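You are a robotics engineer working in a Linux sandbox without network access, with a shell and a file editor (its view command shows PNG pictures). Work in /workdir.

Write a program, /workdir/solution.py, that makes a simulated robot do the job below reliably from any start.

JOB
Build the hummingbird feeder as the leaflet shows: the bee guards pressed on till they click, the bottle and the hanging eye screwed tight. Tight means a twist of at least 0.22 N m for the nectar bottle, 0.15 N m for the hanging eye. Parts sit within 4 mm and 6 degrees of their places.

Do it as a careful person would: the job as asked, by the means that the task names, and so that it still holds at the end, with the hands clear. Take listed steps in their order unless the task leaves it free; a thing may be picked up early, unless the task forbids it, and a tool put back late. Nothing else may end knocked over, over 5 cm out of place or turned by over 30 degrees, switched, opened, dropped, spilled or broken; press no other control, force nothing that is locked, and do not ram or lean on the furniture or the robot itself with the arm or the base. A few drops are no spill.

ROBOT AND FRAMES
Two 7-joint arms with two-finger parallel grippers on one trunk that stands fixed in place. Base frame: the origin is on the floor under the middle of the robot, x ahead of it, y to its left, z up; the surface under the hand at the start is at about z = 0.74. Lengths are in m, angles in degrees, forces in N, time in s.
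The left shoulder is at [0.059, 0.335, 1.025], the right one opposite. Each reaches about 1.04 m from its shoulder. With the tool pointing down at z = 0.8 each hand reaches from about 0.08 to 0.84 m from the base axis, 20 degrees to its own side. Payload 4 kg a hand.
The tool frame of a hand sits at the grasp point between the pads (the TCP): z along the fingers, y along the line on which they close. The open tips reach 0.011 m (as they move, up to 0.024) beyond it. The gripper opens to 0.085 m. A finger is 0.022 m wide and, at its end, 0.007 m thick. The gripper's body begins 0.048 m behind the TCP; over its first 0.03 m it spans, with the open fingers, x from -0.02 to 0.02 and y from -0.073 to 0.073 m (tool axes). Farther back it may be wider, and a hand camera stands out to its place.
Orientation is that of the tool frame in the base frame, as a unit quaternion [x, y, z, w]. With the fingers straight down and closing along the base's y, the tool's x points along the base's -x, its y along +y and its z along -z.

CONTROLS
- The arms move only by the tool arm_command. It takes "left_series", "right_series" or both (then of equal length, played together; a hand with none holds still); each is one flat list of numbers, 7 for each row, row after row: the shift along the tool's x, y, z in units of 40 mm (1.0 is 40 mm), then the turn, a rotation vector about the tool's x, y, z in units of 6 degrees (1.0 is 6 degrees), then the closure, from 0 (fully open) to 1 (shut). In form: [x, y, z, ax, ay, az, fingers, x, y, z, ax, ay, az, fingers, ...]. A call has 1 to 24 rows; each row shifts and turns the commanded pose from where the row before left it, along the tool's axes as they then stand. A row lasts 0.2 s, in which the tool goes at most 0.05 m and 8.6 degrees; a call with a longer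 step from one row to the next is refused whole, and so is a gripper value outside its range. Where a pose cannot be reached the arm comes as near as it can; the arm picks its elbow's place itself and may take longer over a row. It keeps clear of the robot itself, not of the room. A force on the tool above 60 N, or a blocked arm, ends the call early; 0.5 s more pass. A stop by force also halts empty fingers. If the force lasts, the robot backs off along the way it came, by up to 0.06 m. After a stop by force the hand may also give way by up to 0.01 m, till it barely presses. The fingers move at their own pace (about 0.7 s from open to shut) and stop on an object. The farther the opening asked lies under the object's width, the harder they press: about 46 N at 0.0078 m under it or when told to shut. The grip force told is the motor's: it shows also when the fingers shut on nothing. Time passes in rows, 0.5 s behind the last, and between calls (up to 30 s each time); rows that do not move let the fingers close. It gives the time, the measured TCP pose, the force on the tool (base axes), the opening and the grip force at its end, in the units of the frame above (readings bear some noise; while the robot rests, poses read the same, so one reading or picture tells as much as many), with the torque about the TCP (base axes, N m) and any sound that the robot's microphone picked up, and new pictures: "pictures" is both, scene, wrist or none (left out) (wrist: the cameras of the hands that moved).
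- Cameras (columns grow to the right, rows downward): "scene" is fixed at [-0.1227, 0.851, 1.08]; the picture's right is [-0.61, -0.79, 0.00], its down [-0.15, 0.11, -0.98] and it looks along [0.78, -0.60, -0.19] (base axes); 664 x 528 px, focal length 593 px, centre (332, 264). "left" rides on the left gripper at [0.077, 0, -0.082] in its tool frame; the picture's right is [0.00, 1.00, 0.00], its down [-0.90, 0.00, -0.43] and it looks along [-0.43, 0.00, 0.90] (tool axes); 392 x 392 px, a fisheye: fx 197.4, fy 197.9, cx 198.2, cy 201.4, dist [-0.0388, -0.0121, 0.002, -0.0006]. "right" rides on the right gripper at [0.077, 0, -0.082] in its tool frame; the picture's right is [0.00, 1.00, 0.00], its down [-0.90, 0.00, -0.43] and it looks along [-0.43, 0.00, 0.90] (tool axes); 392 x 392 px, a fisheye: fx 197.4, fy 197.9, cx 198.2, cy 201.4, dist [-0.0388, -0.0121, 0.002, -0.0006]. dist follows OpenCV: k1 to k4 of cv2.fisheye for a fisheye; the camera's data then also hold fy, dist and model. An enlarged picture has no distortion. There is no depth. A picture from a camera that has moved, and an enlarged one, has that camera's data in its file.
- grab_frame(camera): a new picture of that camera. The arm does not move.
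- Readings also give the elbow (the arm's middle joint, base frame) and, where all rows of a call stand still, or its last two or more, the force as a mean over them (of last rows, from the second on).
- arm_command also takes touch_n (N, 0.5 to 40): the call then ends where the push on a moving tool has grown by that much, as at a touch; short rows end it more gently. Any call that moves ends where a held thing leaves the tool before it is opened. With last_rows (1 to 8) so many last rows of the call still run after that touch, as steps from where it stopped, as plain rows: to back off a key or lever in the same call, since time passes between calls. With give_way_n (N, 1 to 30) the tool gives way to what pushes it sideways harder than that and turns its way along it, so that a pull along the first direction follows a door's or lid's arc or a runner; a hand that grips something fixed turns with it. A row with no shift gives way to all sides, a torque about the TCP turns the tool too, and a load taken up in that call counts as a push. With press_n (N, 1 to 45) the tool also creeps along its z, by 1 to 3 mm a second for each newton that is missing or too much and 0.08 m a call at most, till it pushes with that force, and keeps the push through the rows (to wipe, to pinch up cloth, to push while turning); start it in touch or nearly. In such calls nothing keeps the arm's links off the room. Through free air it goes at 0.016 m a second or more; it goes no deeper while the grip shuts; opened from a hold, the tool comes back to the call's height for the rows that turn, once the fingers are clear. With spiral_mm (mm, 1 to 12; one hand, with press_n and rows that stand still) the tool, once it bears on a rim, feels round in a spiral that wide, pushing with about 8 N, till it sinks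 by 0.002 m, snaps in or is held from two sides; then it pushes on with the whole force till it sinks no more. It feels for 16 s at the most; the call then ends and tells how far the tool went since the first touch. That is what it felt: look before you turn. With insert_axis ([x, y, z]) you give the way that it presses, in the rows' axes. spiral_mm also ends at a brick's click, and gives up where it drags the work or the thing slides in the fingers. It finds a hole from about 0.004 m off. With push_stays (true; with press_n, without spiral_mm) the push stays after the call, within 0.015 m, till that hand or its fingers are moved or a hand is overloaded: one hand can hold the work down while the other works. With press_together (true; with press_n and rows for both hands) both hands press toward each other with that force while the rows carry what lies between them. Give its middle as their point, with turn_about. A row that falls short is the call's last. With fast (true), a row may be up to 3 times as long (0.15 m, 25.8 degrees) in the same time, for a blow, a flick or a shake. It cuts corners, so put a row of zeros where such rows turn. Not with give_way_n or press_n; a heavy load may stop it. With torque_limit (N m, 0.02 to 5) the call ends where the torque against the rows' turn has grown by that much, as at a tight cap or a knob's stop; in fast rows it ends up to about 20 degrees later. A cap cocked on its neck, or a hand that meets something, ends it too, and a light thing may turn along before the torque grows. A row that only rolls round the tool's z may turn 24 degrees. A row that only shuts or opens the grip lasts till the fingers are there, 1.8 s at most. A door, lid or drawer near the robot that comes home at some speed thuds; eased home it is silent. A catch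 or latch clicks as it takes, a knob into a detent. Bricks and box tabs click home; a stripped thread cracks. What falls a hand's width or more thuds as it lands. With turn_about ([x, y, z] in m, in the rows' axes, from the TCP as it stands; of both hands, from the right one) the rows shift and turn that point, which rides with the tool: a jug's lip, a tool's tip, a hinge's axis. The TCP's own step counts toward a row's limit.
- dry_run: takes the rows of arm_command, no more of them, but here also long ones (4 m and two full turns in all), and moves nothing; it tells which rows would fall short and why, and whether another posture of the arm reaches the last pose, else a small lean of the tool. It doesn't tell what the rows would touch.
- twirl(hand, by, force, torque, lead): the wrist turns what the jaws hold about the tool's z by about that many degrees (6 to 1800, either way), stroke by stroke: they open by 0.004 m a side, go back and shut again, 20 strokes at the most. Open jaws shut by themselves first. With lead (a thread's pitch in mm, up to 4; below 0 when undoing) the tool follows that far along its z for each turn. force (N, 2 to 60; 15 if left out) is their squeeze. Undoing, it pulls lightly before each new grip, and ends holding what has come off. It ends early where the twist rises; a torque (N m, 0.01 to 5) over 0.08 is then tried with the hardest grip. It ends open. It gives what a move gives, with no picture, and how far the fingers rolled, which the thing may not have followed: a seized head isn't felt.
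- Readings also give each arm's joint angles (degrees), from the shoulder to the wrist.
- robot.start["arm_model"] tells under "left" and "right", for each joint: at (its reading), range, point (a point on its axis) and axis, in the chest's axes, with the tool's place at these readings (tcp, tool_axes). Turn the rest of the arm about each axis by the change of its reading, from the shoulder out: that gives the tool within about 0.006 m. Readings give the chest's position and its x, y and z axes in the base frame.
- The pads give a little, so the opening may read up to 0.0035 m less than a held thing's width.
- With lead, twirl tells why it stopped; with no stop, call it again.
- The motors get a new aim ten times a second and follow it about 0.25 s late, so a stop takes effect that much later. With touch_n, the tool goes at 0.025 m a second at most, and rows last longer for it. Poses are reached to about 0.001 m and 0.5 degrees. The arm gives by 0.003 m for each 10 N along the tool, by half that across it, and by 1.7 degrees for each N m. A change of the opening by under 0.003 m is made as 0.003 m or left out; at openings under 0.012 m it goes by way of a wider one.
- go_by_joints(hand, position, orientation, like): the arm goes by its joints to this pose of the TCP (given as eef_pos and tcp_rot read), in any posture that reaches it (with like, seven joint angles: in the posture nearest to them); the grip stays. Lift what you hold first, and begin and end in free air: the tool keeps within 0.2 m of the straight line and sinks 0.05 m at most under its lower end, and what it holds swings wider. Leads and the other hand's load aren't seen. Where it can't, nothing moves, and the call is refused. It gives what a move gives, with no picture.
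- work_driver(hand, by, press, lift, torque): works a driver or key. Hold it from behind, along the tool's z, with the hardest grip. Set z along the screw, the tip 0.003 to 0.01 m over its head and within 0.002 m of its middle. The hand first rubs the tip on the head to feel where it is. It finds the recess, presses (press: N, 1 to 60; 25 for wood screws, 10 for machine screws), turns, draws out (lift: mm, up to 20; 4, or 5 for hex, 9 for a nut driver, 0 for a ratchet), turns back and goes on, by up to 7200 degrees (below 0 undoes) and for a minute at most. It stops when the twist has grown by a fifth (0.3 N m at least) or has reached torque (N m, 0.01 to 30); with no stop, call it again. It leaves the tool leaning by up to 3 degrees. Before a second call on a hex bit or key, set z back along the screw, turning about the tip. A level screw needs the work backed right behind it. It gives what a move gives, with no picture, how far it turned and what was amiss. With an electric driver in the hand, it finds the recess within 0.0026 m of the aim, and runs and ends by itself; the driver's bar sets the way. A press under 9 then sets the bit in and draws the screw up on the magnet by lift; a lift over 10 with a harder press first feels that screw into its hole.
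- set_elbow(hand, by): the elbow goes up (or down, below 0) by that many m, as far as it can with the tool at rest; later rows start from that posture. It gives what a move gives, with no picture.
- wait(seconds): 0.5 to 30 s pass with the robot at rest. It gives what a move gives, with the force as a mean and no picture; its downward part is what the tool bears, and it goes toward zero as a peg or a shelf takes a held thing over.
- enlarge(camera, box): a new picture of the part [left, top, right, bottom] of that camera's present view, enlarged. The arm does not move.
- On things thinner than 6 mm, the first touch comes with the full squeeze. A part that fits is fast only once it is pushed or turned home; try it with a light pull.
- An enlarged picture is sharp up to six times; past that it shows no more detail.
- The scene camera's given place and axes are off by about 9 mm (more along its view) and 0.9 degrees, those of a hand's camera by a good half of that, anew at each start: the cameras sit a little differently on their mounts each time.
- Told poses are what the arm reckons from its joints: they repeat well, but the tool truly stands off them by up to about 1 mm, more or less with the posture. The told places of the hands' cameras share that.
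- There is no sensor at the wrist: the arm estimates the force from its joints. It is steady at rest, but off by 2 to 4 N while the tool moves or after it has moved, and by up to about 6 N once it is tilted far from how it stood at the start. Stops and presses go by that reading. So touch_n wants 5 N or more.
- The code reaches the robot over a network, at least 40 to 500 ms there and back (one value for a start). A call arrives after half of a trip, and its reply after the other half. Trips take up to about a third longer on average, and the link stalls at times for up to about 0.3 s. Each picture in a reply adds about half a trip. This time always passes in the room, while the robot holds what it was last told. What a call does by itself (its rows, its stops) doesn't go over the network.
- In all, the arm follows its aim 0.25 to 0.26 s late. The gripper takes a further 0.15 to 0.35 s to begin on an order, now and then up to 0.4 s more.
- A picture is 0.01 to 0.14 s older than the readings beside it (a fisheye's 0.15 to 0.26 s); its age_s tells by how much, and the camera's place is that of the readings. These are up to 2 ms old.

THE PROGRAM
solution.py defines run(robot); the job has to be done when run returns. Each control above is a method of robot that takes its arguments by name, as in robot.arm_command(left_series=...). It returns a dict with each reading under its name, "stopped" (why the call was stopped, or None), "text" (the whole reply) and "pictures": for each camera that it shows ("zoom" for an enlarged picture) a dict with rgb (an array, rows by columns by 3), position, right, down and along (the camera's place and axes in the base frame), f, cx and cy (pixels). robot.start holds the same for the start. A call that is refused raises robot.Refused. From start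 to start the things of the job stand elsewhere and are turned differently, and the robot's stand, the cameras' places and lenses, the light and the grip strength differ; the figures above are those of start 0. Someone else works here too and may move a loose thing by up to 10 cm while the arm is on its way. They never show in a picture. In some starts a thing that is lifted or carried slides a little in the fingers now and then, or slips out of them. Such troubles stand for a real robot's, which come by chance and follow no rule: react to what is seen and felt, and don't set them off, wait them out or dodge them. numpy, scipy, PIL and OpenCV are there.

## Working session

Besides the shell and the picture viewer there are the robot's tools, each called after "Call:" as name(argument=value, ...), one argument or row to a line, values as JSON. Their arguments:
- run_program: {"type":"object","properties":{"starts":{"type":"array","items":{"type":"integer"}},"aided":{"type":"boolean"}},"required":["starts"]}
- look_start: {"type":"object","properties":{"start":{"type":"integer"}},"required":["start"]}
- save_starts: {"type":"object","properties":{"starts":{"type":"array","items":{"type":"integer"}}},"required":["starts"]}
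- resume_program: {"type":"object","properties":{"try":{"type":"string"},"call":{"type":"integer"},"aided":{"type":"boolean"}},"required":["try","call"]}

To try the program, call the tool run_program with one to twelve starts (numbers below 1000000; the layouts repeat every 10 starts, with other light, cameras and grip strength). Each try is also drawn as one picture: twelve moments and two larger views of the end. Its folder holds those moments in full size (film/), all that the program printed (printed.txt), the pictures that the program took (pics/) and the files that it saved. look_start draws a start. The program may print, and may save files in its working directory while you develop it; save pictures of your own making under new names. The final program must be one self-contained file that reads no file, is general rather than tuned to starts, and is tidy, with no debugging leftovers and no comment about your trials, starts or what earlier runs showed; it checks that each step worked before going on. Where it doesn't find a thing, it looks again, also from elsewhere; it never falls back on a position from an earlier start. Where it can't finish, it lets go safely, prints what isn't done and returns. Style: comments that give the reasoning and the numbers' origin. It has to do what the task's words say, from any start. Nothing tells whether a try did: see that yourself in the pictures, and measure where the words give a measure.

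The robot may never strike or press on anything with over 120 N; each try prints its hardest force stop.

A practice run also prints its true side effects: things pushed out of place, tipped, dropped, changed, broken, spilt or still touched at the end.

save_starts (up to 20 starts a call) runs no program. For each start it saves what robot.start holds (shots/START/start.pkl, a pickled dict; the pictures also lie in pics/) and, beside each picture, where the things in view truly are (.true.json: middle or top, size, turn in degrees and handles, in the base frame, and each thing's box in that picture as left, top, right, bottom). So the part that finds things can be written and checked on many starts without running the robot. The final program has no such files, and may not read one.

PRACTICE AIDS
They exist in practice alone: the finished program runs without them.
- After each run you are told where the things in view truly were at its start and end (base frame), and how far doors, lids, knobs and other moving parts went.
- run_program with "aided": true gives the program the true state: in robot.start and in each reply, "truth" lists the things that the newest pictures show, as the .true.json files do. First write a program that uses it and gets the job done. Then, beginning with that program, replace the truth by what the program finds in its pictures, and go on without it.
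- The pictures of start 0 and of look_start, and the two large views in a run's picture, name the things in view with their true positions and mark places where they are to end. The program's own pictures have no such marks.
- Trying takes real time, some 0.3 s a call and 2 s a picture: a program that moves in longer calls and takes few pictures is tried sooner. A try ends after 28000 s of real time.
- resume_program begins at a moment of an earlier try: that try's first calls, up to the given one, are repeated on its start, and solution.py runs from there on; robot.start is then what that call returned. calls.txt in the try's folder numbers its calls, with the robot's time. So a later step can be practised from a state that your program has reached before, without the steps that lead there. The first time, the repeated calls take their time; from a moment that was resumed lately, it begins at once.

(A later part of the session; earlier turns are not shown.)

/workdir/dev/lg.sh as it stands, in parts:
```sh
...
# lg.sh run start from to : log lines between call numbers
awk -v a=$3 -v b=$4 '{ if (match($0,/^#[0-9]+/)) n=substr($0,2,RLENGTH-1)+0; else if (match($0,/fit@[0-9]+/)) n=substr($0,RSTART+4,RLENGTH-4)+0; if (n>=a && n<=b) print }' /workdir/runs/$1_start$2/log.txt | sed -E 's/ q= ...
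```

Call:
run_program(
  starts=[191,193,194,195,196,197],
  aided=true,
)

```text
start 191: the program ran to its end; ended at 1225 s after 1421 calls; force stops 0; side effects: hf bottle on the floor; picture: runs/037_start191/film.png
truly, at the start (base frame, m): feeder base middle [0.626, 0.237, 0.767], turned -2.0 degrees; perch ring middle [0.686, 0.498, 0.747], turned 41.0 degrees; gasket middle [0.59, 0.118, 0.743], turned -75.0 degrees; feeder flower middle [0.703, 0.107, 0.747], turned -171.0 degrees; feeder flower middle [0.547, -0.004, 0.747], turned -20.0 degrees; feeder flower middle [0.615, -0.274, 0.747], turned 170.0 degrees; feeder flower middle [0.709, -0.27, 0.747], turned -161.0 degrees; feeder flower middle [0.563, -0.123, 0.747], turned 166.0 degrees; ant moat middle [0.703, -0.202, 0.75], turned -178.0 degrees; bee guard middle [0.641, -0.226, 0.747], turned -74.0 degrees; bee guard middle [0.723, -0.077, 0.747], turned 175.0 degrees; bee guard middle [0.813, 0.177, 0.747], turned -59.0 degrees; bee guard middle [0.716, -0.138, 0.747], turned 88.0 degrees; bee guard middle [0.761, -0.083, 0.747], turned -113.0 degrees; nectar bottle middle [0.843, 0.015, 0.769], turned -118.0 degrees; hanging eye middle [0.611, 0.003, 0.748], turned 84.0 degrees
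truly, at the end (base frame, m): feeder base middle [0.633, 0.239, 0.767], turned -2.0 degrees; perch ring middle [0.632, 0.24, 0.755], turned -2.0 degrees; gasket middle [0.633, 0.238, 0.773], turned -60.0 degrees; feeder flower middle [0.675, 0.223, 0.777], turned -146.0 degrees; feeder flower middle [0.661, 0.275, 0.777], turned 70.0 degrees; feeder flower middle [0.607, 0.277, 0.777], turned -146.0 degrees; feeder flower middle [0.631, 0.193, 0.777], turned 36.0 degrees; feeder flower middle [0.588, 0.226, 0.777], turned -156.0 degrees; ant moat middle [0.703, -0.202, 0.75], turned -178.0 degrees; bee guard middle [0.589, 0.226, 0.792], turned -64.0 degrees; bee guard middle [0.661, 0.275, 0.792], turned 156.0 degrees; bee guard middle [0.676, 0.223, 0.792], turned -79.0 degrees; bee guard middle [0.631, 0.193, 0.792], turned 100.0 degrees; bee guard middle [0.607, 0.277, 0.792], turned -132.0 degrees; hanging eye middle [0.611, 0.003, 0.748], turned 84.0 degrees
perch ring: the fingers missed the gasket
nectar bottle: CHAOS [0.592, 0.171, 0.799] tilt 70 r=0.076
nectar bottle: CHAOS [0.629, 0.168, 0.853] tilt 17 r=0.069
nectar bottle: the fingers missed the nectar bottle
nectar bottle: the nectar bottle is not where it was seen
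nectar bottle: the nectar bottle is not where it was seen
nectar bottle: the nectar bottle is not where it was seen
nectar bottle: the fingers missed the nectar bottle
nectar bottle: CHAOS [-0.394, 1.035, 0.029] tilt 90 r=1.295
nectar bottle: no nectar bottle is to be seen
nectar bottle: no nectar bottle is to be seen
nectar bottle: no nectar bottle is to be seen
nectar bottle: no nectar bottle is to be seen
nectar bottle: no nectar bottle is to be seen
nectar bottle: no nectar bottle is to be seen
nectar bottle: no nectar bottle is to be seen
Not done: nectar bottle, ant moat, hanging eye

start 193: the program ran to its end; ended at 1230 s after 1161 calls; force stops 0; side effects: hf bottle on the floor; picture: runs/037_start193/film.png
truly, at the start (base frame, m): feeder base middle [0.748, 0.215, 0.767], turned 87.0 degrees; perch ring middle [0.607, 0.479, 0.747], turned 81.0 degrees; gasket middle [0.595, 0.206, 0.743], turned 160.0 degrees; feeder flower middle [0.562, 0.268, 0.747], turned -116.0 degrees; feeder flower middle [0.74, -0.105, 0.747], turned 84.0 degrees; feeder flower middle [0.635, 0.1, 0.747], turned 102.0 degrees; feeder flower middle [0.518, -0.288, 0.747], turned -133.0 degrees; feeder flower middle [0.795, -0.203, 0.747], turned -172.0 degrees; ant moat middle [0.562, 0.09, 0.75], turned -48.0 degrees; bee guard middle [0.476, 0.326, 0.747], turned -58.0 degrees; bee guard middle [0.529, -0.105, 0.747], turned 63.0 degrees; bee guard middle [0.729, -0.156, 0.747], turned 90.0 degrees; bee guard middle [0.604, -0.185, 0.747], turned 173.0 degrees; bee guard middle [0.6, -0.253, 0.747], turned 95.0 degrees; nectar bottle middle [0.769, 0.032, 0.769], turned 71.0 degrees; hanging eye middle [0.672, -0.126, 0.748], turned 82.0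 degrees
truly, at the end (base frame, m): feeder base middle [0.701, 0.225, 0.767], turned 87.0 degrees; perch ring middle [0.701, 0.224, 0.755], turned -57.0 degrees; gasket middle [0.701, 0.225, 0.773], turned 118.0 degrees; feeder flower middle [0.746, 0.222, 0.777], turned -129.0 degrees; feeder flower middle [0.665, 0.254, 0.777], turned 87.0 degrees; feeder flower middle [0.718, 0.268, 0.777], turned 159.0 degrees; feeder flower middle [0.663, 0.2, 0.777], turned -57.0 degrees; feeder flower middle [0.713, 0.18, 0.777], turned 87.0 degrees; ant moat middle [0.562, 0.09, 0.75], turned -48.0 degrees; bee guard middle [0.713, 0.18, 0.792], turned -60.0 degrees; bee guard middle [0.717, 0.268, 0.792], turned 60.0 degrees; bee guard middle [0.662, 0.2, 0.792], turned 101.0 degrees; bee guard middle [0.747, 0.222, 0.792], turned -175.0 degrees; bee guard middle [0.665, 0.254, 0.792], turned 138.0 degrees; nectar bottle middle [0.342, 0.453, 0.029], turned 97.0 degrees; hanging eye middle [0.672, -0.126, 0.748], turned 82.0 degrees
gasket: the fingers missed the gasket
nectar bottle: CHAOS [0.342, 0.453, 0.029] tilt 90 r=0.425
nectar bottle: no nectar bottle is to be seen
nectar bottle: no nectar bottle is to be seen
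nectar bottle: no nectar bottle is to be seen
nectar bottle: no nectar bottle is to be seen
nectar bottle: no nectar bottle is to be seen
nectar bottle: no nectar bottle is to be seen
nectar bottle: no nectar bottle is to be seen
Not done: nectar bottle, ant moat, hanging eye

start 194: the program ran to its end; ended at 1047 s after 1129 calls; force stops 0; side effects: hf bottle on the floor; picture: runs/037_start194/film.png
truly, at the start (base frame, m): feeder base middle [0.756, 0.242, 0.767], turned 43.0 degrees; perch ring middle [0.704, 0.549, 0.747], turned -25.0 degrees; gasket middle [0.503, 0.443, 0.743], turned 20.0 degrees; feeder flower middle [0.518, -0.116, 0.747], turned -110.0 degrees; feeder flower middle [0.534, 0.248, 0.747], turned -134.0 degrees; feeder flower middle [0.746, 0.084, 0.747], turned -112.0 degrees; feeder flower middle [0.609, 0.059, 0.747], turned 142.0 degrees; feeder flower middle [0.689, 0.01, 0.747], turned 64.0 degrees; ant moat middle [0.652, -0.075, 0.75], turned -63.0 degrees; bee guard middle [0.595, 0.227, 0.747], turned 137.0 degrees; bee guard middle [0.688, 0.078, 0.747], turned 162.0 degrees; bee guard middle [0.719, -0.068, 0.747], turned 5.0 degrees; bee guard middle [0.865, -0.049, 0.747], turned -87.0 degrees; bee guard middle [0.787, -0.055, 0.747], turned 29.0 degrees; nectar bottle middle [0.484, 0.154, 0.769], turned 6.0 degrees; hanging eye middle [0.545, 0.025, 0.748], turned 69.0 degrees
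truly, at the end (base frame, m): feeder base middle [0.698, 0.248, 0.767], turned 45.0 degrees; perch ring middle [0.698, 0.246, 0.755], turned -29.0 degrees; gasket middle [0.698, 0.248, 0.773], turned 84.0 degrees; feeder flower middle [0.677, 0.207, 0.777], turned -30.0 degrees; feeder flower middle [0.691, 0.294, 0.777], turned -172.0 degrees; feeder flower middle [0.739, 0.268, 0.777], turned -26.0 degrees; feeder flower middle [0.73, 0.216, 0.777], turned 115.0 degrees; feeder flower middle [0.652, 0.255, 0.777], turned 112.0 degrees; ant moat middle [0.652, -0.075, 0.75], turned -63.0 degrees; bee guard middle [0.739, 0.269, 0.792], turned -166.0 degrees; bee guard middle [0.691, 0.294, 0.792], turned -171.0 degrees; bee guard middle [0.653, 0.256, 0.792], turned 31.0 degrees; bee guard middle [0.677, 0.207, 0.792], turned -61.0 degrees; bee guard middle [0.73, 0.215, 0.792], turned 70.0 degrees; hanging eye middle [0.545, 0.025, 0.748], turned 69.0 degrees
bee guard: stopped in row 4 (left hand): the held thing left the tool; the commanded pose is now the measured one
nectar bottle: CHAOS [0.99, 0.843, 0.769] tilt 90 r=0.660
nectar bottle: no nectar bottle is to be seen
nectar bottle: no nectar bottle is to be seen
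nectar bottle: no nectar bottle is to be seen
nectar bottle: no nectar bottle is to be seen
nectar bottle: no nectar bottle is to be seen
nectar bottle: no nectar bottle is to be seen
nectar bottle: no nectar bottle is to be seen
Not done: nectar bottle, ant moat, hanging eye

start 195: the program ran to its end; ended at 617 s after 504 calls; force stops 0; side effects: hf bottle is still touched; picture: runs/037_start195/film.png
truly, at the start (base frame, m): feeder base middle [0.686, 0.282, 0.767], turned -66.0 degrees; perch ring middle [0.702, 0.535, 0.747], turned -28.0 degrees; gasket middle [0.533, 0.35, 0.743], turned -172.0 degrees; feeder flower middle [0.537, 0.188, 0.747], turned -174.0 degrees; feeder flower middle [0.505, 0.281, 0.747], turned 6.0 degrees; feeder flower middle [0.57, -0.253, 0.747], turned -72.0 degrees; feeder flower middle [0.684, -0.283, 0.747], turned -26.0 degrees; feeder flower middle [0.574, 0.073, 0.747], turned -89.0 degrees; ant moat middle [0.543, -0.153, 0.75], turned 108.0 degrees; bee guard middle [0.798, 0.122, 0.747], turned 131.0 degrees; bee guard middle [0.601, -0.093, 0.747], turned 39.0 degrees; bee guard middle [0.674, -0.014, 0.747], turned 41.0 degrees; bee guard middle [0.725, -0.126, 0.747], turned 147.0 degrees; bee guard middle [0.508, -0.299, 0.747], turned -51.0 degrees; nectar bottle middle [0.693, 0.093, 0.769], turned -33.0 degrees; hanging eye middle [0.831, -0.112, 0.748], turned 10.0 degrees
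truly, at the end (base frame, m): feeder base middle [0.693, 0.276, 0.767], turned -63.0 degrees; perch ring middle [0.693, 0.276, 0.755], turned 7.0 degrees; gasket middle [0.692, 0.276, 0.773], turned -170.0 degrees; feeder flower middle [0.738, 0.269, 0.777], turned 152.0 degrees; feeder flower middle [0.714, 0.317, 0.777], turned 80.0 degrees; feeder flower middle [0.661, 0.308, 0.777], turned -65.0 degrees; feeder flower middle [0.7, 0.231, 0.777], turned 80.0 degrees; feeder flower middle [0.652, 0.255, 0.777], turned -65.0 degrees; ant moat middle [0.543, -0.153, 0.75], turned 108.0 degrees; bee guard middle [0.7, 0.231, 0.792], turned 122.0 degrees; bee guard middle [0.713, 0.317, 0.792], turned 30.0 degrees; bee guard middle [0.738, 0.269, 0.792], turned 33.0 degrees; bee guard middle [0.66, 0.309, 0.792], turned -176.0 degrees; bee guard middle [0.652, 0.255, 0.792], turned 14.0 degrees; nectar bottle middle [0.693, 0.276, 0.854], turned -173.0 degrees; hanging eye middle [0.835, -0.113, 0.748], turned 7.0 degrees
nectar bottle: CHAOS [0.556, 0.327, 0.773] tilt 98 r=0.146
nectar bottle: CHAOS [0.504, 0.085, 0.769] tilt 90 r=0.272
nectar bottle: CHAOS [0.815, -0.069, 0.769] tilt 90 r=0.368
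nectar bottle: CHAOS [0.579, 0.122, 0.769] tilt 90 r=0.195
STOP: bottle is on

start 196: the program ran to its end; ended at 1190 s after 936 calls; force stops 0; side effects: none; picture: runs/037_start196/film.png
truly, at the start (base frame, m): feeder base middle [0.672, 0.134, 0.767], turned 6.0 degrees; perch ring middle [0.702, 0.499, 0.747], turned 91.0 degrees; gasket middle [0.546, 0.281, 0.743], turned 102.0 degrees; feeder flower middle [0.532, -0.21, 0.747], turned 173.0 degrees; feeder flower middle [0.627, -0.385, 0.747], turned -6.0 degrees; feeder flower middle [0.769, -0.172, 0.747], turned -109.0 degrees; feeder flower middle [0.553, -0.312, 0.747], turned 106.0 degrees; feeder flower middle [0.933, -0.194, 0.747], turned -164.0 degrees; ant moat middle [0.537, 0.053, 0.75], turned -64.0 degrees; bee guard middle [0.705, -0.228, 0.747], turned -26.0 degrees; bee guard middle [0.561, -0.136, 0.747], turned -78.0 degrees; bee guard middle [0.693, 0.021, 0.747], turned -164.0 degrees; bee guard middle [0.657, -0.014, 0.747], turned -151.0 degrees; bee guard middle [0.658, -0.233, 0.747], turned 136.0 degrees; nectar bottle middle [0.528, -0.04, 0.769], turned -174.0 degrees; hanging eye middle [0.751, -0.073, 0.748], turned 42.0 degrees
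truly, at the end (base frame, m): feeder base middle [0.778, 0.228, 0.767], turned -50.0 degrees; perch ring middle [0.776, 0.229, 0.76], turned -122.0 degrees; gasket middle [0.777, 0.228, 0.773], turned -72.0 degrees; feeder flower middle [0.794, 0.186, 0.777], turned 152.0 degrees; feeder flower middle [0.823, 0.231, 0.777], turned 32.0 degrees; feeder flower middle [0.739, 0.252, 0.777], turned -130.0 degrees; feeder flower middle [0.789, 0.273, 0.777], turned 78.0 degrees; feeder flower middle [0.743, 0.2, 0.777], turned 104.0 degrees; ant moat middle [0.537, 0.053, 0.75], turned -64.0 degrees; bee guard middle [0.742, 0.199, 0.792], turned -79.0 degrees; bee guard middle [0.789, 0.273, 0.792], turned -142.0 degrees; bee guard middle [0.795, 0.186, 0.792], turned 127.0 degrees; bee guard middle [0.824, 0.231, 0.792], turned 141.0 degrees; bee guard middle [0.739, 0.253, 0.792], turned 98.0 degrees; nectar bottle middle [0.778, 0.228, 0.854], turned -173.0 degrees; hanging eye middle [0.751, -0.073, 0.748], turned 42.0 degrees
nectar bottle: CHAOS [0.679, 0.134, 0.854] tilt 0 r=0.001
nectar bottle: CHAOS [0.682, 0.164, 0.854] tilt 0 r=0.030
nectar bottle: CHAOS [0.784, 0.207, 0.854] tilt 0 r=0.111
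perch ring: the perch ring has come out of its seat
perch ring: the feeder is not where it was
perch ring: the feeder is not where it was
perch ring: the perch ring has come out of its seat
nectar bottle: the feeder is not where it was
nectar bottle: the left hand cannot get hold of the feeder
nectar bottle: the left hand cannot get hold of the feeder
Not done: nectar bottle, ant moat, hanging eye

start 197: the program ran to its end; ended at 1396 s after 1150 calls; force stops 0; side effects: none; picture: runs/037_start197/film.png
truly, at the start (base frame, m): feeder base middle [0.749, 0.142, 0.767], turned 24.0 degrees; perch ring middle [0.686, 0.417, 0.747], turned -15.0 degrees; gasket middle [0.57, 0.147, 0.743], turned -119.0 degrees; feeder flower middle [0.602, 0.064, 0.747], turned 132.0 degrees; feeder flower middle [0.53, 0.071, 0.747], turned 110.0 degrees; feeder flower middle [0.823, -0.001, 0.747], turned -113.0 degrees; feeder flower middle [0.65, -0.276, 0.747], turned -7.0 degrees; feeder flower middle [0.591, -0.18, 0.747], turned -66.0 degrees; ant moat middle [0.659, -0.1, 0.75], turned 74.0 degrees; bee guard middle [0.595, 0.244, 0.747], turned -83.0 degrees; bee guard middle [0.581, -0.033, 0.747], turned 135.0 degrees; bee guard middle [0.546, -0.077, 0.747], turned -171.0 degrees; bee guard middle [0.72, -0.078, 0.747], turned 132.0 degrees; bee guard middle [0.656, -0.201, 0.747], turned -143.0 degrees; nectar bottle middle [0.764, -0.29, 0.769], turned 107.0 degrees; hanging eye middle [0.718, -0.001, 0.748], turned 26.0 degrees
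truly, at the end (base frame, m): feeder base middle [0.68, 0.159, 0.767], turned 26.0 degrees; perch ring middle [0.681, 0.161, 0.755], turned 27.0 degrees; gasket middle [0.68, 0.159, 0.773], turned -64.0 degrees; feeder flower middle [0.64, 0.181, 0.777], turned 98.0 degrees; feeder flower middle [0.7, 0.118, 0.777], turned 98.0 degrees; feeder flower middle [0.647, 0.127, 0.777], turned -54.0 degrees; feeder flower middle [0.726, 0.166, 0.777], turned 98.0 degrees; feeder flower middle [0.689, 0.205, 0.777], turned 26.0 degrees; ant moat middle [0.659, -0.1, 0.75], turned 74.0 degrees; bee guard middle [0.726, 0.165, 0.792], turned -73.0 degrees; bee guard middle [0.689, 0.205, 0.792], turned 145.0 degrees; bee guard middle [0.64, 0.181, 0.792], turned -149.0 degrees; bee guard middle [0.647, 0.128, 0.792], turned 95.0 degrees; bee guard middle [0.7, 0.118, 0.792], turned -120.0 degrees; nectar bottle middle [0.031, 0.205, 0.075], turned 66.0 degrees; hanging eye middle [0.718, -0.001, 0.748], turned 26.0 degrees
nectar bottle: CHAOS [0.031, 0.205, 0.075] tilt 90 r=0.651
nectar bottle: no nectar bottle is to be seen
nectar bottle: no nectar bottle is to be seen
nectar bottle: no nectar bottle is to be seen
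nectar bottle: no nectar bottle is to be seen
nectar bottle: no nectar bottle is to be seen
nectar bottle: no nectar bottle is to be seen
nectar bottle: no nectar bottle is to be seen
Not done: nectar bottle, ant moat, hanging eye
```

```bash
cd /workdir; grep -h "left the tool" runs/02[5-9]_*/log.txt runs/03[0-7]_*/log.txt | grep "^#" | awk '{print $3}' | sed -E 's/step>//; s/screw_on>//; s/put_on>//' | sort | uniq -c | sort -rn | head -30; echo; grep -E "FALLEN|STRAY nectar|!!!|plan . nectar|CAP|BOTTLE" runs/037_start196/log.txt | cut -c1-170 | sed -n 5,40p
```

```text
      4 fit_flower>fetch>set_down>travel>go>glide
      4 fit_eye>fetch>set_down>travel>go>glide
      2 fit_bottle>line_up>travel>go>glide
      1 rescue>pluck>set_down>travel>go>glide
      1 fit_ring>make_room>relocate>set_down>travel>go>glide
      1 fit_guard>line_up>travel>go>glide
      1 fit_guard>fetch>set_down>travel>go>glide
      1 fit_guard>_line>line_up>travel>go>glide
      1 fit_gasket>line_up>travel>go>glide
      1 fit_gasket>fetch>set_down>travel>go>glide
      1 fit_flower>line_up>travel>go>glide
      1 fit_eye>line_up>travel>go>glide

   plan l nectar bottle at 527,-39,769 style=(0, 0, 0) side=6 cost=1.93 -> table 685,395,740
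   plan l nectar bottle at 685,395,812 style=(0, 0, 0) side=-100 cost=1.25 -> seat 679,133,776
   fit@403 identify BOTTLE s=0.15 n=323 c=691.4,417.6,769.0 lean=90 yaw=76.9 moved=60.1,-67.3,0.0 TRUE d=5.4,24.6,-43.0 z=0.812 tilt=0 dyaw=28
   fit@403 identify CAP s=0.93 n=59 c=685.7,392.8,855.0 lean=0 yaw=0.0 moved=0.7,-2.3,0.0 TRUE d=-0.3,-0.2,43.0 z=0.812 tilt=0 dyaw=23
   plan l nectar bottle at 686,393,812 style=(0, 0, 1) side=-105 cost=0.91 -> seat 679,133,776
!!! [565] nectar bottle: CHAOS [0.679, 0.134, 0.854] tilt 0 r=0.001
   FALLEN s=0.60 views=[429, 432, 436]
   STRAY nectar bottle 676.8,136.9,851.0 lean=5 az=-41 floor=37 TRUE ([0.679, 0.134, 0.854], 0, -121.0)
   plan l nectar bottle at 677,137,851 style=(0, 0, 1) side=-67 cost=1.97 -> seat 679,133,776
   fit@441 identify BOTTLE s=0.26 n=318 c=665.3,158.8,806.0 lean=90 yaw=119.1 moved=107.9,-61.9,0.0 TRUE d=-13.7,24.8,-48.0 z=0.854 tilt=0 dyaw=-30
   fit@441 identify CAP s=0.93 n=57 c=678.1,136.3,892.0 lean=0 yaw=0.0 moved=1.7,-1.4,0.0 TRUE d=-0.9,2.3,38.0 z=0.854 tilt=0 dyaw=-5
   plan l nectar bottle at 678,136,849 style=(0, 0, 0) side=-60 cost=1.28 -> seat 679,134,776
!!! [622] nectar bottle: CHAOS [0.682, 0.164, 0.854] tilt 0 r=0.030
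   FALLEN s=0.57 views=[471, 474, 478]
   STRAY nectar bottle 681.3,163.3,851.0 lean=1 az=27 floor=38 TRUE ([0.682, 0.164, 0.854], 0, 16.0)
   plan l nectar bottle at 681,163,851 style=(0, 0, 1) side=-130 cost=1.59 -> seat 681,164,776
   fit@484 identify BOTTLE s=0.23 n=339 c=681.8,171.8,807.2 lean=90 yaw=61.9 moved=27.5,-70.9,0.0 TRUE d=-0.2,7.8,-46.8 z=0.854 tilt=0 dyaw=-8
   fit@484 identify CAP s=0.93 n=59 c=682.8,164.6,893.2 lean=0 yaw=0.0 moved=1.3,1.1,0.0 TRUE d=0.8,0.6,39.2 z=0.854 tilt=0 dyaw=2
   plan l nectar bottle at 683,165,851 style=(0, 0, 1) side=-135 cost=1.22 -> seat 681,164,776
!!! [692] nectar bottle: CHAOS [0.784, 0.207, 0.854] tilt 0 r=0.111
!!! suppressed the perch ring has come out of its seat
   FALLEN s=0.45 views=[515, 518, 522]
   STRAY nectar bottle 782.2,206.9,851.0 lean=3 az=43 floor=38 TRUE ([0.784, 0.207, 0.854], 0, -170.0)
!!! [766] perch ring: the perch ring has come out of its seat
!!! suppressed no nectar bottle is to be seen
   FALLEN s=0.48 views=[654, 657, 661]
   STRAY nectar bottle 783.7,207.5,851.0 lean=1 az=121 floor=38 TRUE ([0.783, 0.207, 0.854], 0, -170.0)
!!! [916] perch ring: the feeder is not where it was
!!! suppressed the perch ring has come out of its seat
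!!! [981] perch ring: the feeder is not where it was
!!! suppressed the feeder is not where it was
!!! [996] perch ring: the perch ring has come out of its seat
!!! [1045] nectar bottle: the feeder is not where it was
!!! suppressed no nectar bottle is to be seen
   FALLEN s=0.49 views=[893, 896, 900]
   STRAY nectar bottle 777.2,228.8,851.0 lean=2 az=-28 floor=38 TRUE ([0.778, 0.228, 0.854], 0, -173.0)
```

```bash
cd /workdir; grep -E "FALLEN|STRAY nectar|!!!|plan . nectar|CAP|BOTTLE" runs/037_start191/log.txt | cut -c1-170 | sed -n 12,60p
```

```text
   plan l nectar bottle at 655,515,812 style=(0, 0, 1) side=115 cost=0.56 -> seat 631,237,776
   fit@419 identify BOTTLE s=0.22 n=299 c=661.3,494.3,769.0 lean=90 yaw=118.6 moved=105.6,-67.2,0.0 TRUE d=7.3,-19.7,-43.0 z=0.812 tilt=0 dyaw=10
   fit@419 identify CAP s=0.93 n=59 c=654.0,515.4,855.0 lean=0 yaw=0.0 moved=-1.0,0.4,0.0 TRUE d=-0.0,1.4,43.0 z=0.812 tilt=0 dyaw=35
   plan l nectar bottle at 654,515,812 style=(0, 0, 1) side=105 cost=0.15 -> seat 631,237,776
!!! [477] nectar bottle: CHAOS [0.592, 0.171, 0.799] tilt 70 r=0.076
   FALLEN s=0.43 views=[445, 448, 452]
   STRAY nectar bottle 590.9,170.5,801.0 lean=66 az=78 floor=13 TRUE ([0.592, 0.171, 0.799], 70, 17.0)
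   plan l nectar bottle at 591,171,801 style=(0, 0, 0) side=78 cost=4.43 -> table 655,515,740
   plan l nectar bottle at 652,516,812 style=(0, 0, 0) side=0 cost=0.58 -> seat 631,237,776
   fit@480 identify BOTTLE s=0.21 n=327 c=635.7,517.1,769.0 lean=90 yaw=179.8 moved=146.9,0.1,0.0 TRUE d=-17.3,1.1,-43.0 z=0.812 tilt=0 dyaw=30
   fit@480 identify CAP s=0.94 n=59 c=653.1,516.5,855.0 lean=0 yaw=0.0 moved=0.7,0.1,0.0 TRUE d=0.1,0.5,43.0 z=0.812 tilt=0 dyaw=-6
   plan l nectar bottle at 653,517,812 style=(0, 0, 0) side=0 cost=0.15 -> seat 631,237,776
!!! [564] nectar bottle: CHAOS [0.629, 0.168, 0.853] tilt 17 r=0.069
   FALLEN s=0.59 views=[505, 508, 512]
   STRAY nectar bottle 629.0,169.4,851.0 lean=17 az=-93 floor=35 TRUE ([0.629, 0.168, 0.853], 17, -54.0)
   plan l nectar bottle at 629,169,851 style=(0, 0, 0) side=9 cost=0.72 -> seat 630,237,776
   fit@517 identify BOTTLE s=0.26 n=309 c=599.9,171.0,804.5 lean=90 yaw=-159.9 moved=130.8,20.4,0.0 TRUE d=-29.1,3.0,-48.5 z=0.853 tilt=17 dyaw=-16
   fit@517 identify CAP s=0.52 n=58 c=628.0,156.3,890.5 lean=0 yaw=0.0 moved=0.2,-13.4,0.0 TRUE d=-1.0,-11.7,37.5 z=0.853 tilt=17 dyaw=0
   plan l nectar bottle at 628,156,848 style=(0, 0, 0) side=30 cost=0.43 -> seat 630,238,776
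   fit@522 identify BOTTLE s=0.28 n=327 c=607.9,154.7,804.5 lean=90 yaw=-137.3 moved=121.9,56.8,0.0 TRUE d=-21.1,-13.3,-48.5 z=0.853 tilt=17 dyaw=7
   fit@522 identify CAP s=0.43 n=58 c=626.0,155.6,890.5 lean=0 yaw=0.0 moved=-2.0,-0.7,0.0 TRUE d=-3.0,-12.4,37.5 z=0.853 tilt=17 dyaw=0
   plan l nectar bottle at 626,156,848 style=(0, 0, 0) side=30 cost=0.04 -> seat 630,238,776
!!! [601] nectar bottle: the fingers missed the nectar bottle
   plan l nectar bottle at 636,108,812 style=(0, 0, 1) side=15 cost=1.42 -> seat 630,239,776
   fit@567 identify BOTTLE s=0.14 n=296 c=599.1,113.6,769.0 lean=90 yaw=-32.9 moved=-7.4,49.8,0.0 TRUE d=-27.9,-46.4,-82.0 z=0.851 tilt=24 dyaw=-34
   fit@567 identify CAP s=0.00 n=59 c=636.1,108.0,855.0 lean=0 yaw=0.0 moved=0.0,0.0,0.0 TRUE d=9.1,-52.0,4.0 z=0.851 tilt=24 dyaw=-1
!!! [631] nectar bottle: the nectar bottle is not where it was seen
   STRAY nectar bottle None TRUE False
   plan l nectar bottle at 624,128,812 style=(0, 0, 1) side=-45 cost=0.48 -> seat 631,237,776
   fit@584 identify BOTTLE s=0.18 n=293 c=607.0,161.9,769.0 lean=90 yaw=-44.7 moved=17.6,71.8,0.0 TRUE d=-20.0,1.9,-82.0 z=0.851 tilt=24 dyaw=26
   fit@584 identify CAP s=0.04 n=56 c=623.9,148.8,855.0 lean=0 yaw=0.0 moved=0.4,20.8,0.0 TRUE d=-3.1,-11.2,4.0 z=0.851 tilt=24 dyaw=-1
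!!! [641] nectar bottle: the nectar bottle is not where it was seen
   plan l nectar bottle at 636,108,812 style=(0, 0, 1) side=45 cost=0.91 -> seat 630,239,776
   fit@608 identify BOTTLE s=0.11 n=313 c=626.1,95.6,769.0 lean=90 yaw=-17.3 moved=6.8,22.3,0.0 TRUE d=-0.9,-64.4,-82.0 z=0.851 tilt=24 dyaw=-18
   fit@608 identify CAP s=0.00 n=58 c=635.7,107.9,855.0 lean=0 yaw=0.0 moved=0.0,0.0,0.0 TRUE d=8.7,-52.1,4.0 z=0.851 tilt=24 dyaw=-1
!!! [655] nectar bottle: the nectar bottle is not where it was seen
   STRAY nectar bottle None TRUE False
   plan l nectar bottle at 610,128,812 style=(0, 0, 0) side=0 cost=0.57 -> seat 631,237,776
   fit@625 identify BOTTLE s=0.17 n=301 c=586.5,127.3,769.0 lean=90 yaw=-43.9 moved=15.5,49.5,0.0 TRUE d=-39.5,-30.7,-81.0 z=0.85 tilt=27 dyaw=26
   fit@625 identify CAP s=0.45 n=58 c=609.9,141.1,855.0 lean=0 yaw=0.0 moved=-0.1,13.5,0.0 TRUE d=-16.1,-16.9,5.0 z=0.85 tilt=27 dyaw=-2
   plan l nectar bottle at 610,141,812 style=(0, 0, 0) side=0 cost=0.19 -> seat 631,237,776
   fit@628 identify BOTTLE s=0.19 n=322 c=582.8,149.8,769.0 lean=90 yaw=-150.3 moved=127.4,44.6,0.0 TRUE d=-43.2,-8.2,-81.0 z=0.85 tilt=27 dyaw=-8
   fit@628 identify CAP s=0.50 n=59 c=609.6,136.7,855.0 lean=0 yaw=0.0 moved=-0.3,-4.4,0.0 TRUE d=-16.4,-21.3,5.0 z=0.85 tilt=27 dyaw=-2
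   plan l nectar bottle at 610,137,812 style=(0, 0, 0) side=0 cost=0.04 -> seat 631,237,776
!!! [674] nectar bottle: the fingers missed the nectar bottle
   plan l nectar bottle at 688,103,769 style=(0, 0, 0) side=-59 cost=4.94 -> table 655,515,740
   fit@667 confirm BOTTLE s=0.39 n=320 c=684.8,110.4,769.0 lean=90 yaw=-59.7 moved=-2.6,7.4,0.0 TRUE d=-3.2,9.4,-4.0 z=0.773 tilt=98 dyaw=-11
   fit@667 identify BOTTLE s=0.39 n=319 c=684.8,110.4,769.0 lean=90 yaw=-59.7 moved=32.6,69.5,0.0 TRUE d=-3.2,9.4,-4.0 z=0.773 tilt=98 dyaw=-11
   fit@667 identify CAP s=0.20 n=77 c=701.7,93.5,855.0 lean=0 yaw=0.0 moved=0.7,12.0,0.0 TRUE d=13.7,-7.5,82.0 z=0.773 tilt=98 dyaw=-23
```

```bash
cd /workdir; ls; wc -l src/*; diff -r src bak/src_035 | head -400
```

```text
__pycache__
bak
dev
fits.pkl
log.txt
mont.py
pics
runs
shots
solution.py
src
start0
truth.py
   119 src/1_base.py
   137 src/2_shapes.py
   382 src/3_vision.py
   364 src/4_room.py
   240 src/5_arm.py
   334 src/6_plan.py
   833 src/7_job.py
  2409 total
diff -r src/2_shapes.py bak/src_035/2_shapes.py
93a94
> CAP = Shape({'red': [lathe([(18, 115)], sides=32)]})   # all that shows clearly of a standing bottle
96,97d96
< TOP, ROD = lathe([(18, 115)], sides=32), lathe([(3, 115), (3, 145)], sides=12)
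< CAP = Shape({'red': [TOP]})   # all that shows clearly of a standing bottle
99c98
<                 'yellow': [ROD]})
---
>                 'yellow': [lathe([(3, 115), (3, 145)], sides=12)]})
diff -r src/3_vision.py bak/src_035/3_vision.py
98,101d97
<     def area(self, colour):
<         """All those patches in one mask."""
<         return np.any([np.zeros(self.hidden.shape, bool), *self.patches(colour)], axis=0)
< 
328,363d323
< 
< 
< def fit_fallen(views, point):
<     """Fits the bottle near that point at any lean. Its edges are faint over the feeder, so this goes by areas."""
<     merits = []   # for every other pixel of each view: what wall, collar, top and rod gain by covering it
<     for view in views:
<         scale = view.scale(point)
<         # Petals and bars behind the clear wall leave gaps of up to 12 mm in its colour.
<         disc = cv2.getStructuringElement(cv2.MORPH_ELLIPSE, (int(0.012 * scale) | 1,) * 2)
<         clear = cv2.morphologyEx(np.uint8(view.area('clear')), cv2.MORPH_CLOSE, disc)
<         # The wall pales what lies behind it, so only a full colour tells that it is not there.
<         bare = np.any([view.tint(colour) > 0.8 for colour in ('wood', 'red', 'green', 'white', 'yellow')], axis=0)
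<         red, brass = (np.where(view.area(colour), 1, -1) for colour in ('red', 'yellow'))
<         merit = np.array([np.where(clear, 1, -1 * bare), red, red, 3 * brass]) * (view.hidden == 0) / scale ** 2
<         merits.append(merit[:, ::2, ::2].reshape(4, -1))
< 
<     def score(middle):
<         pose, total = middle @ Pose(-BOTTLE.middle), 0
<         for view, merit in zip(views, merits):
<             masks = np.array([view.paint([solid], pose)[::2, ::2].ravel() for solid in (WALL, COLLAR, TOP, ROD)])
<             inside = np.flatnonzero(masks.any(axis=0))
<             total += np.where(masks[:, inside], merit[:, inside], -np.inf).max(axis=0).sum()
<         return total
< 
<     def climb(middle):
<         for size in (16, 8, 4, 2):   # mm and degrees
<             steps, last = np.vstack([np.eye(6), -np.eye(6)]) * size * [MM, MM, MM, 1, 1, 1], None
<             while middle is not last:
<                 middle, last = max([middle, *map(middle.nudged, steps)], key=score), middle
<         return middle
< 
<     starts = [Pose(point + UP * rise, spin(level(side) * lean))
<               for rise, side, lean in product((-0.02, 0, 0.02), range(0, 360, 20), (50, 90, 130))]
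<     starts = sorted(starts, key=score)[-16:] + [Pose(point + UP * 0.05)]   # the last one stands on the feeder's neck
<     pose = max(map(climb, starts), key=score) @ Pose(-BOTTLE.middle)
<     return Fit(pose, np.mean([view.area('clear')[view.paint([WALL], pose) > view.hidden].mean() for view in views]))
diff -r src/4_room.py bak/src_035/4_room.py
49,52d48
<     def settled(self, lean):
<         """The lean at which it comes to rest from that one."""
<         return min(self.leans, key=lambda rest: abs(rest - lean))
< 
323,325c319
<         # The round bottle can overhang the feeder's rim and still lie flat, so only the axis of its wall counts.
<         points = new.pose(np.outer([0.045, 0.105], UP)) if new.kind is BOTTLE_KIND else new.points
<         if new.kind is not RING_KIND and self.off_feeder(points) < 0.003:
---
>         if new.kind not in (RING_KIND, BOTTLE_KIND) and self.off_feeder(new.points) < 0.003:
346c340
<         mask = view.area(kind.colour)
---
>         mask = np.any([np.zeros(view.hidden.shape, bool), *view.patches(kind.colour)], axis=0)
diff -r src/6_plan.py bak/src_035/6_plan.py
114,115c114
<             grips = [part.kind.inverted] if pose.lean > 130 and part.kind.inverted else part.kind.lying
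<             tilts = (45, 57, 35, 20, 0, -15, -30)
---
>             grips, tilts = part.kind.lying if pose.lean < 130 else [part.kind.inverted], (45, 57, 35, 20, 0, -15, -30)
177,178c176,177
<         if wide * MM > Arm.FULL_OPENING:   # a long part has to be taken across its axis
<             return None if part.upright else self.relocation([part])
---
>         if wide * MM > Arm.FULL_OPENING:
>             return None
294,295c293
<         ways = [(0, lean - np.copysign(85, lean) * (abs(lean) > 130))]
<         ways += [(4, lean - np.copysign(part.kind.settled(abs(lean)), lean))] * int(20 < abs(lean) < 170)
---
>         ways = [(0, lean - np.copysign(85, lean) * (abs(lean) > 130))] + [(4, 0)] * int(20 < abs(lean) < 170)
diff -r src/7_job.py bak/src_035/7_job.py
168c168
<         """A part of that kind that lies near that place in a way that no fit explains. Two views tell how high."""
---
>         """Where a part of that kind lies near that place in a way that no fit explains. Two views tell how high."""
170c170
<         far = arm.look(place, 0.18 if kind is BOTTLE_KIND else 0.14)
---
>         far = arm.look(place, 0.14)
174,175d173
<         if kind is BOTTLE_KIND:
<             return self.fallen_bottle(arm, far, far.meet(first, TABLE + 0.055))
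185,197c183
<         return Part(kind, Pose(near.meet(second, height) - kind.shape.middle))
< 
<     def fallen_bottle(self, arm, above, point):
<         """The bottle near that point, however it lies, measured from above and from two sides; or None."""
<         views = [above]
<         for pose in (self.plan.tour(arm, point) or [])[::3]:
<             self.go(arm, pose)
<             views.append(arm.look(point, 0.1))
<         found = fit_fallen(views, point)
<         if found.support < 0.35:   # over the feeder half of the wall shows its colour; gloss alone fills a fifth
<             return None
<         self.room.parts.append(Part(BOTTLE_KIND, found.pose))
<         return self.room.parts[-1]
---
>         return near.meet(second, height)
321c307
<         lean = part.kind.settled(grasp.goal.lean)
---
>         lean = min(part.kind.leans, key=lambda lean: abs(lean - grasp.goal.lean))
462,463c448,449
<             part = self.stray(kind, place) if kind is not RING_KIND and self.room.misses(kind) else None
<             if part is None:
---
>             point = self.stray(kind, place) if kind is not RING_KIND and self.room.misses(kind) else None
>             if point is None:
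466,469c452,453
<             point = part.middle
<             at_rim = (kind is not BOTTLE_KIND and apart(point, self.base.pose.p) > DECK_RADIUS - 0.005
<                       and self.room.off_feeder(point) < 0.08)
<             plucked = (self.plan.doubt % 3 or not at_rim) and self.pluck(part)
---
>             at_rim = apart(point, self.base.pose.p) > DECK_RADIUS - 0.005 and self.room.off_feeder(point) < 0.08
>             plucked = (self.plan.doubt % 3 or not at_rim) and self.pluck(Part(kind, Pose(point - kind.shape.middle)))
```

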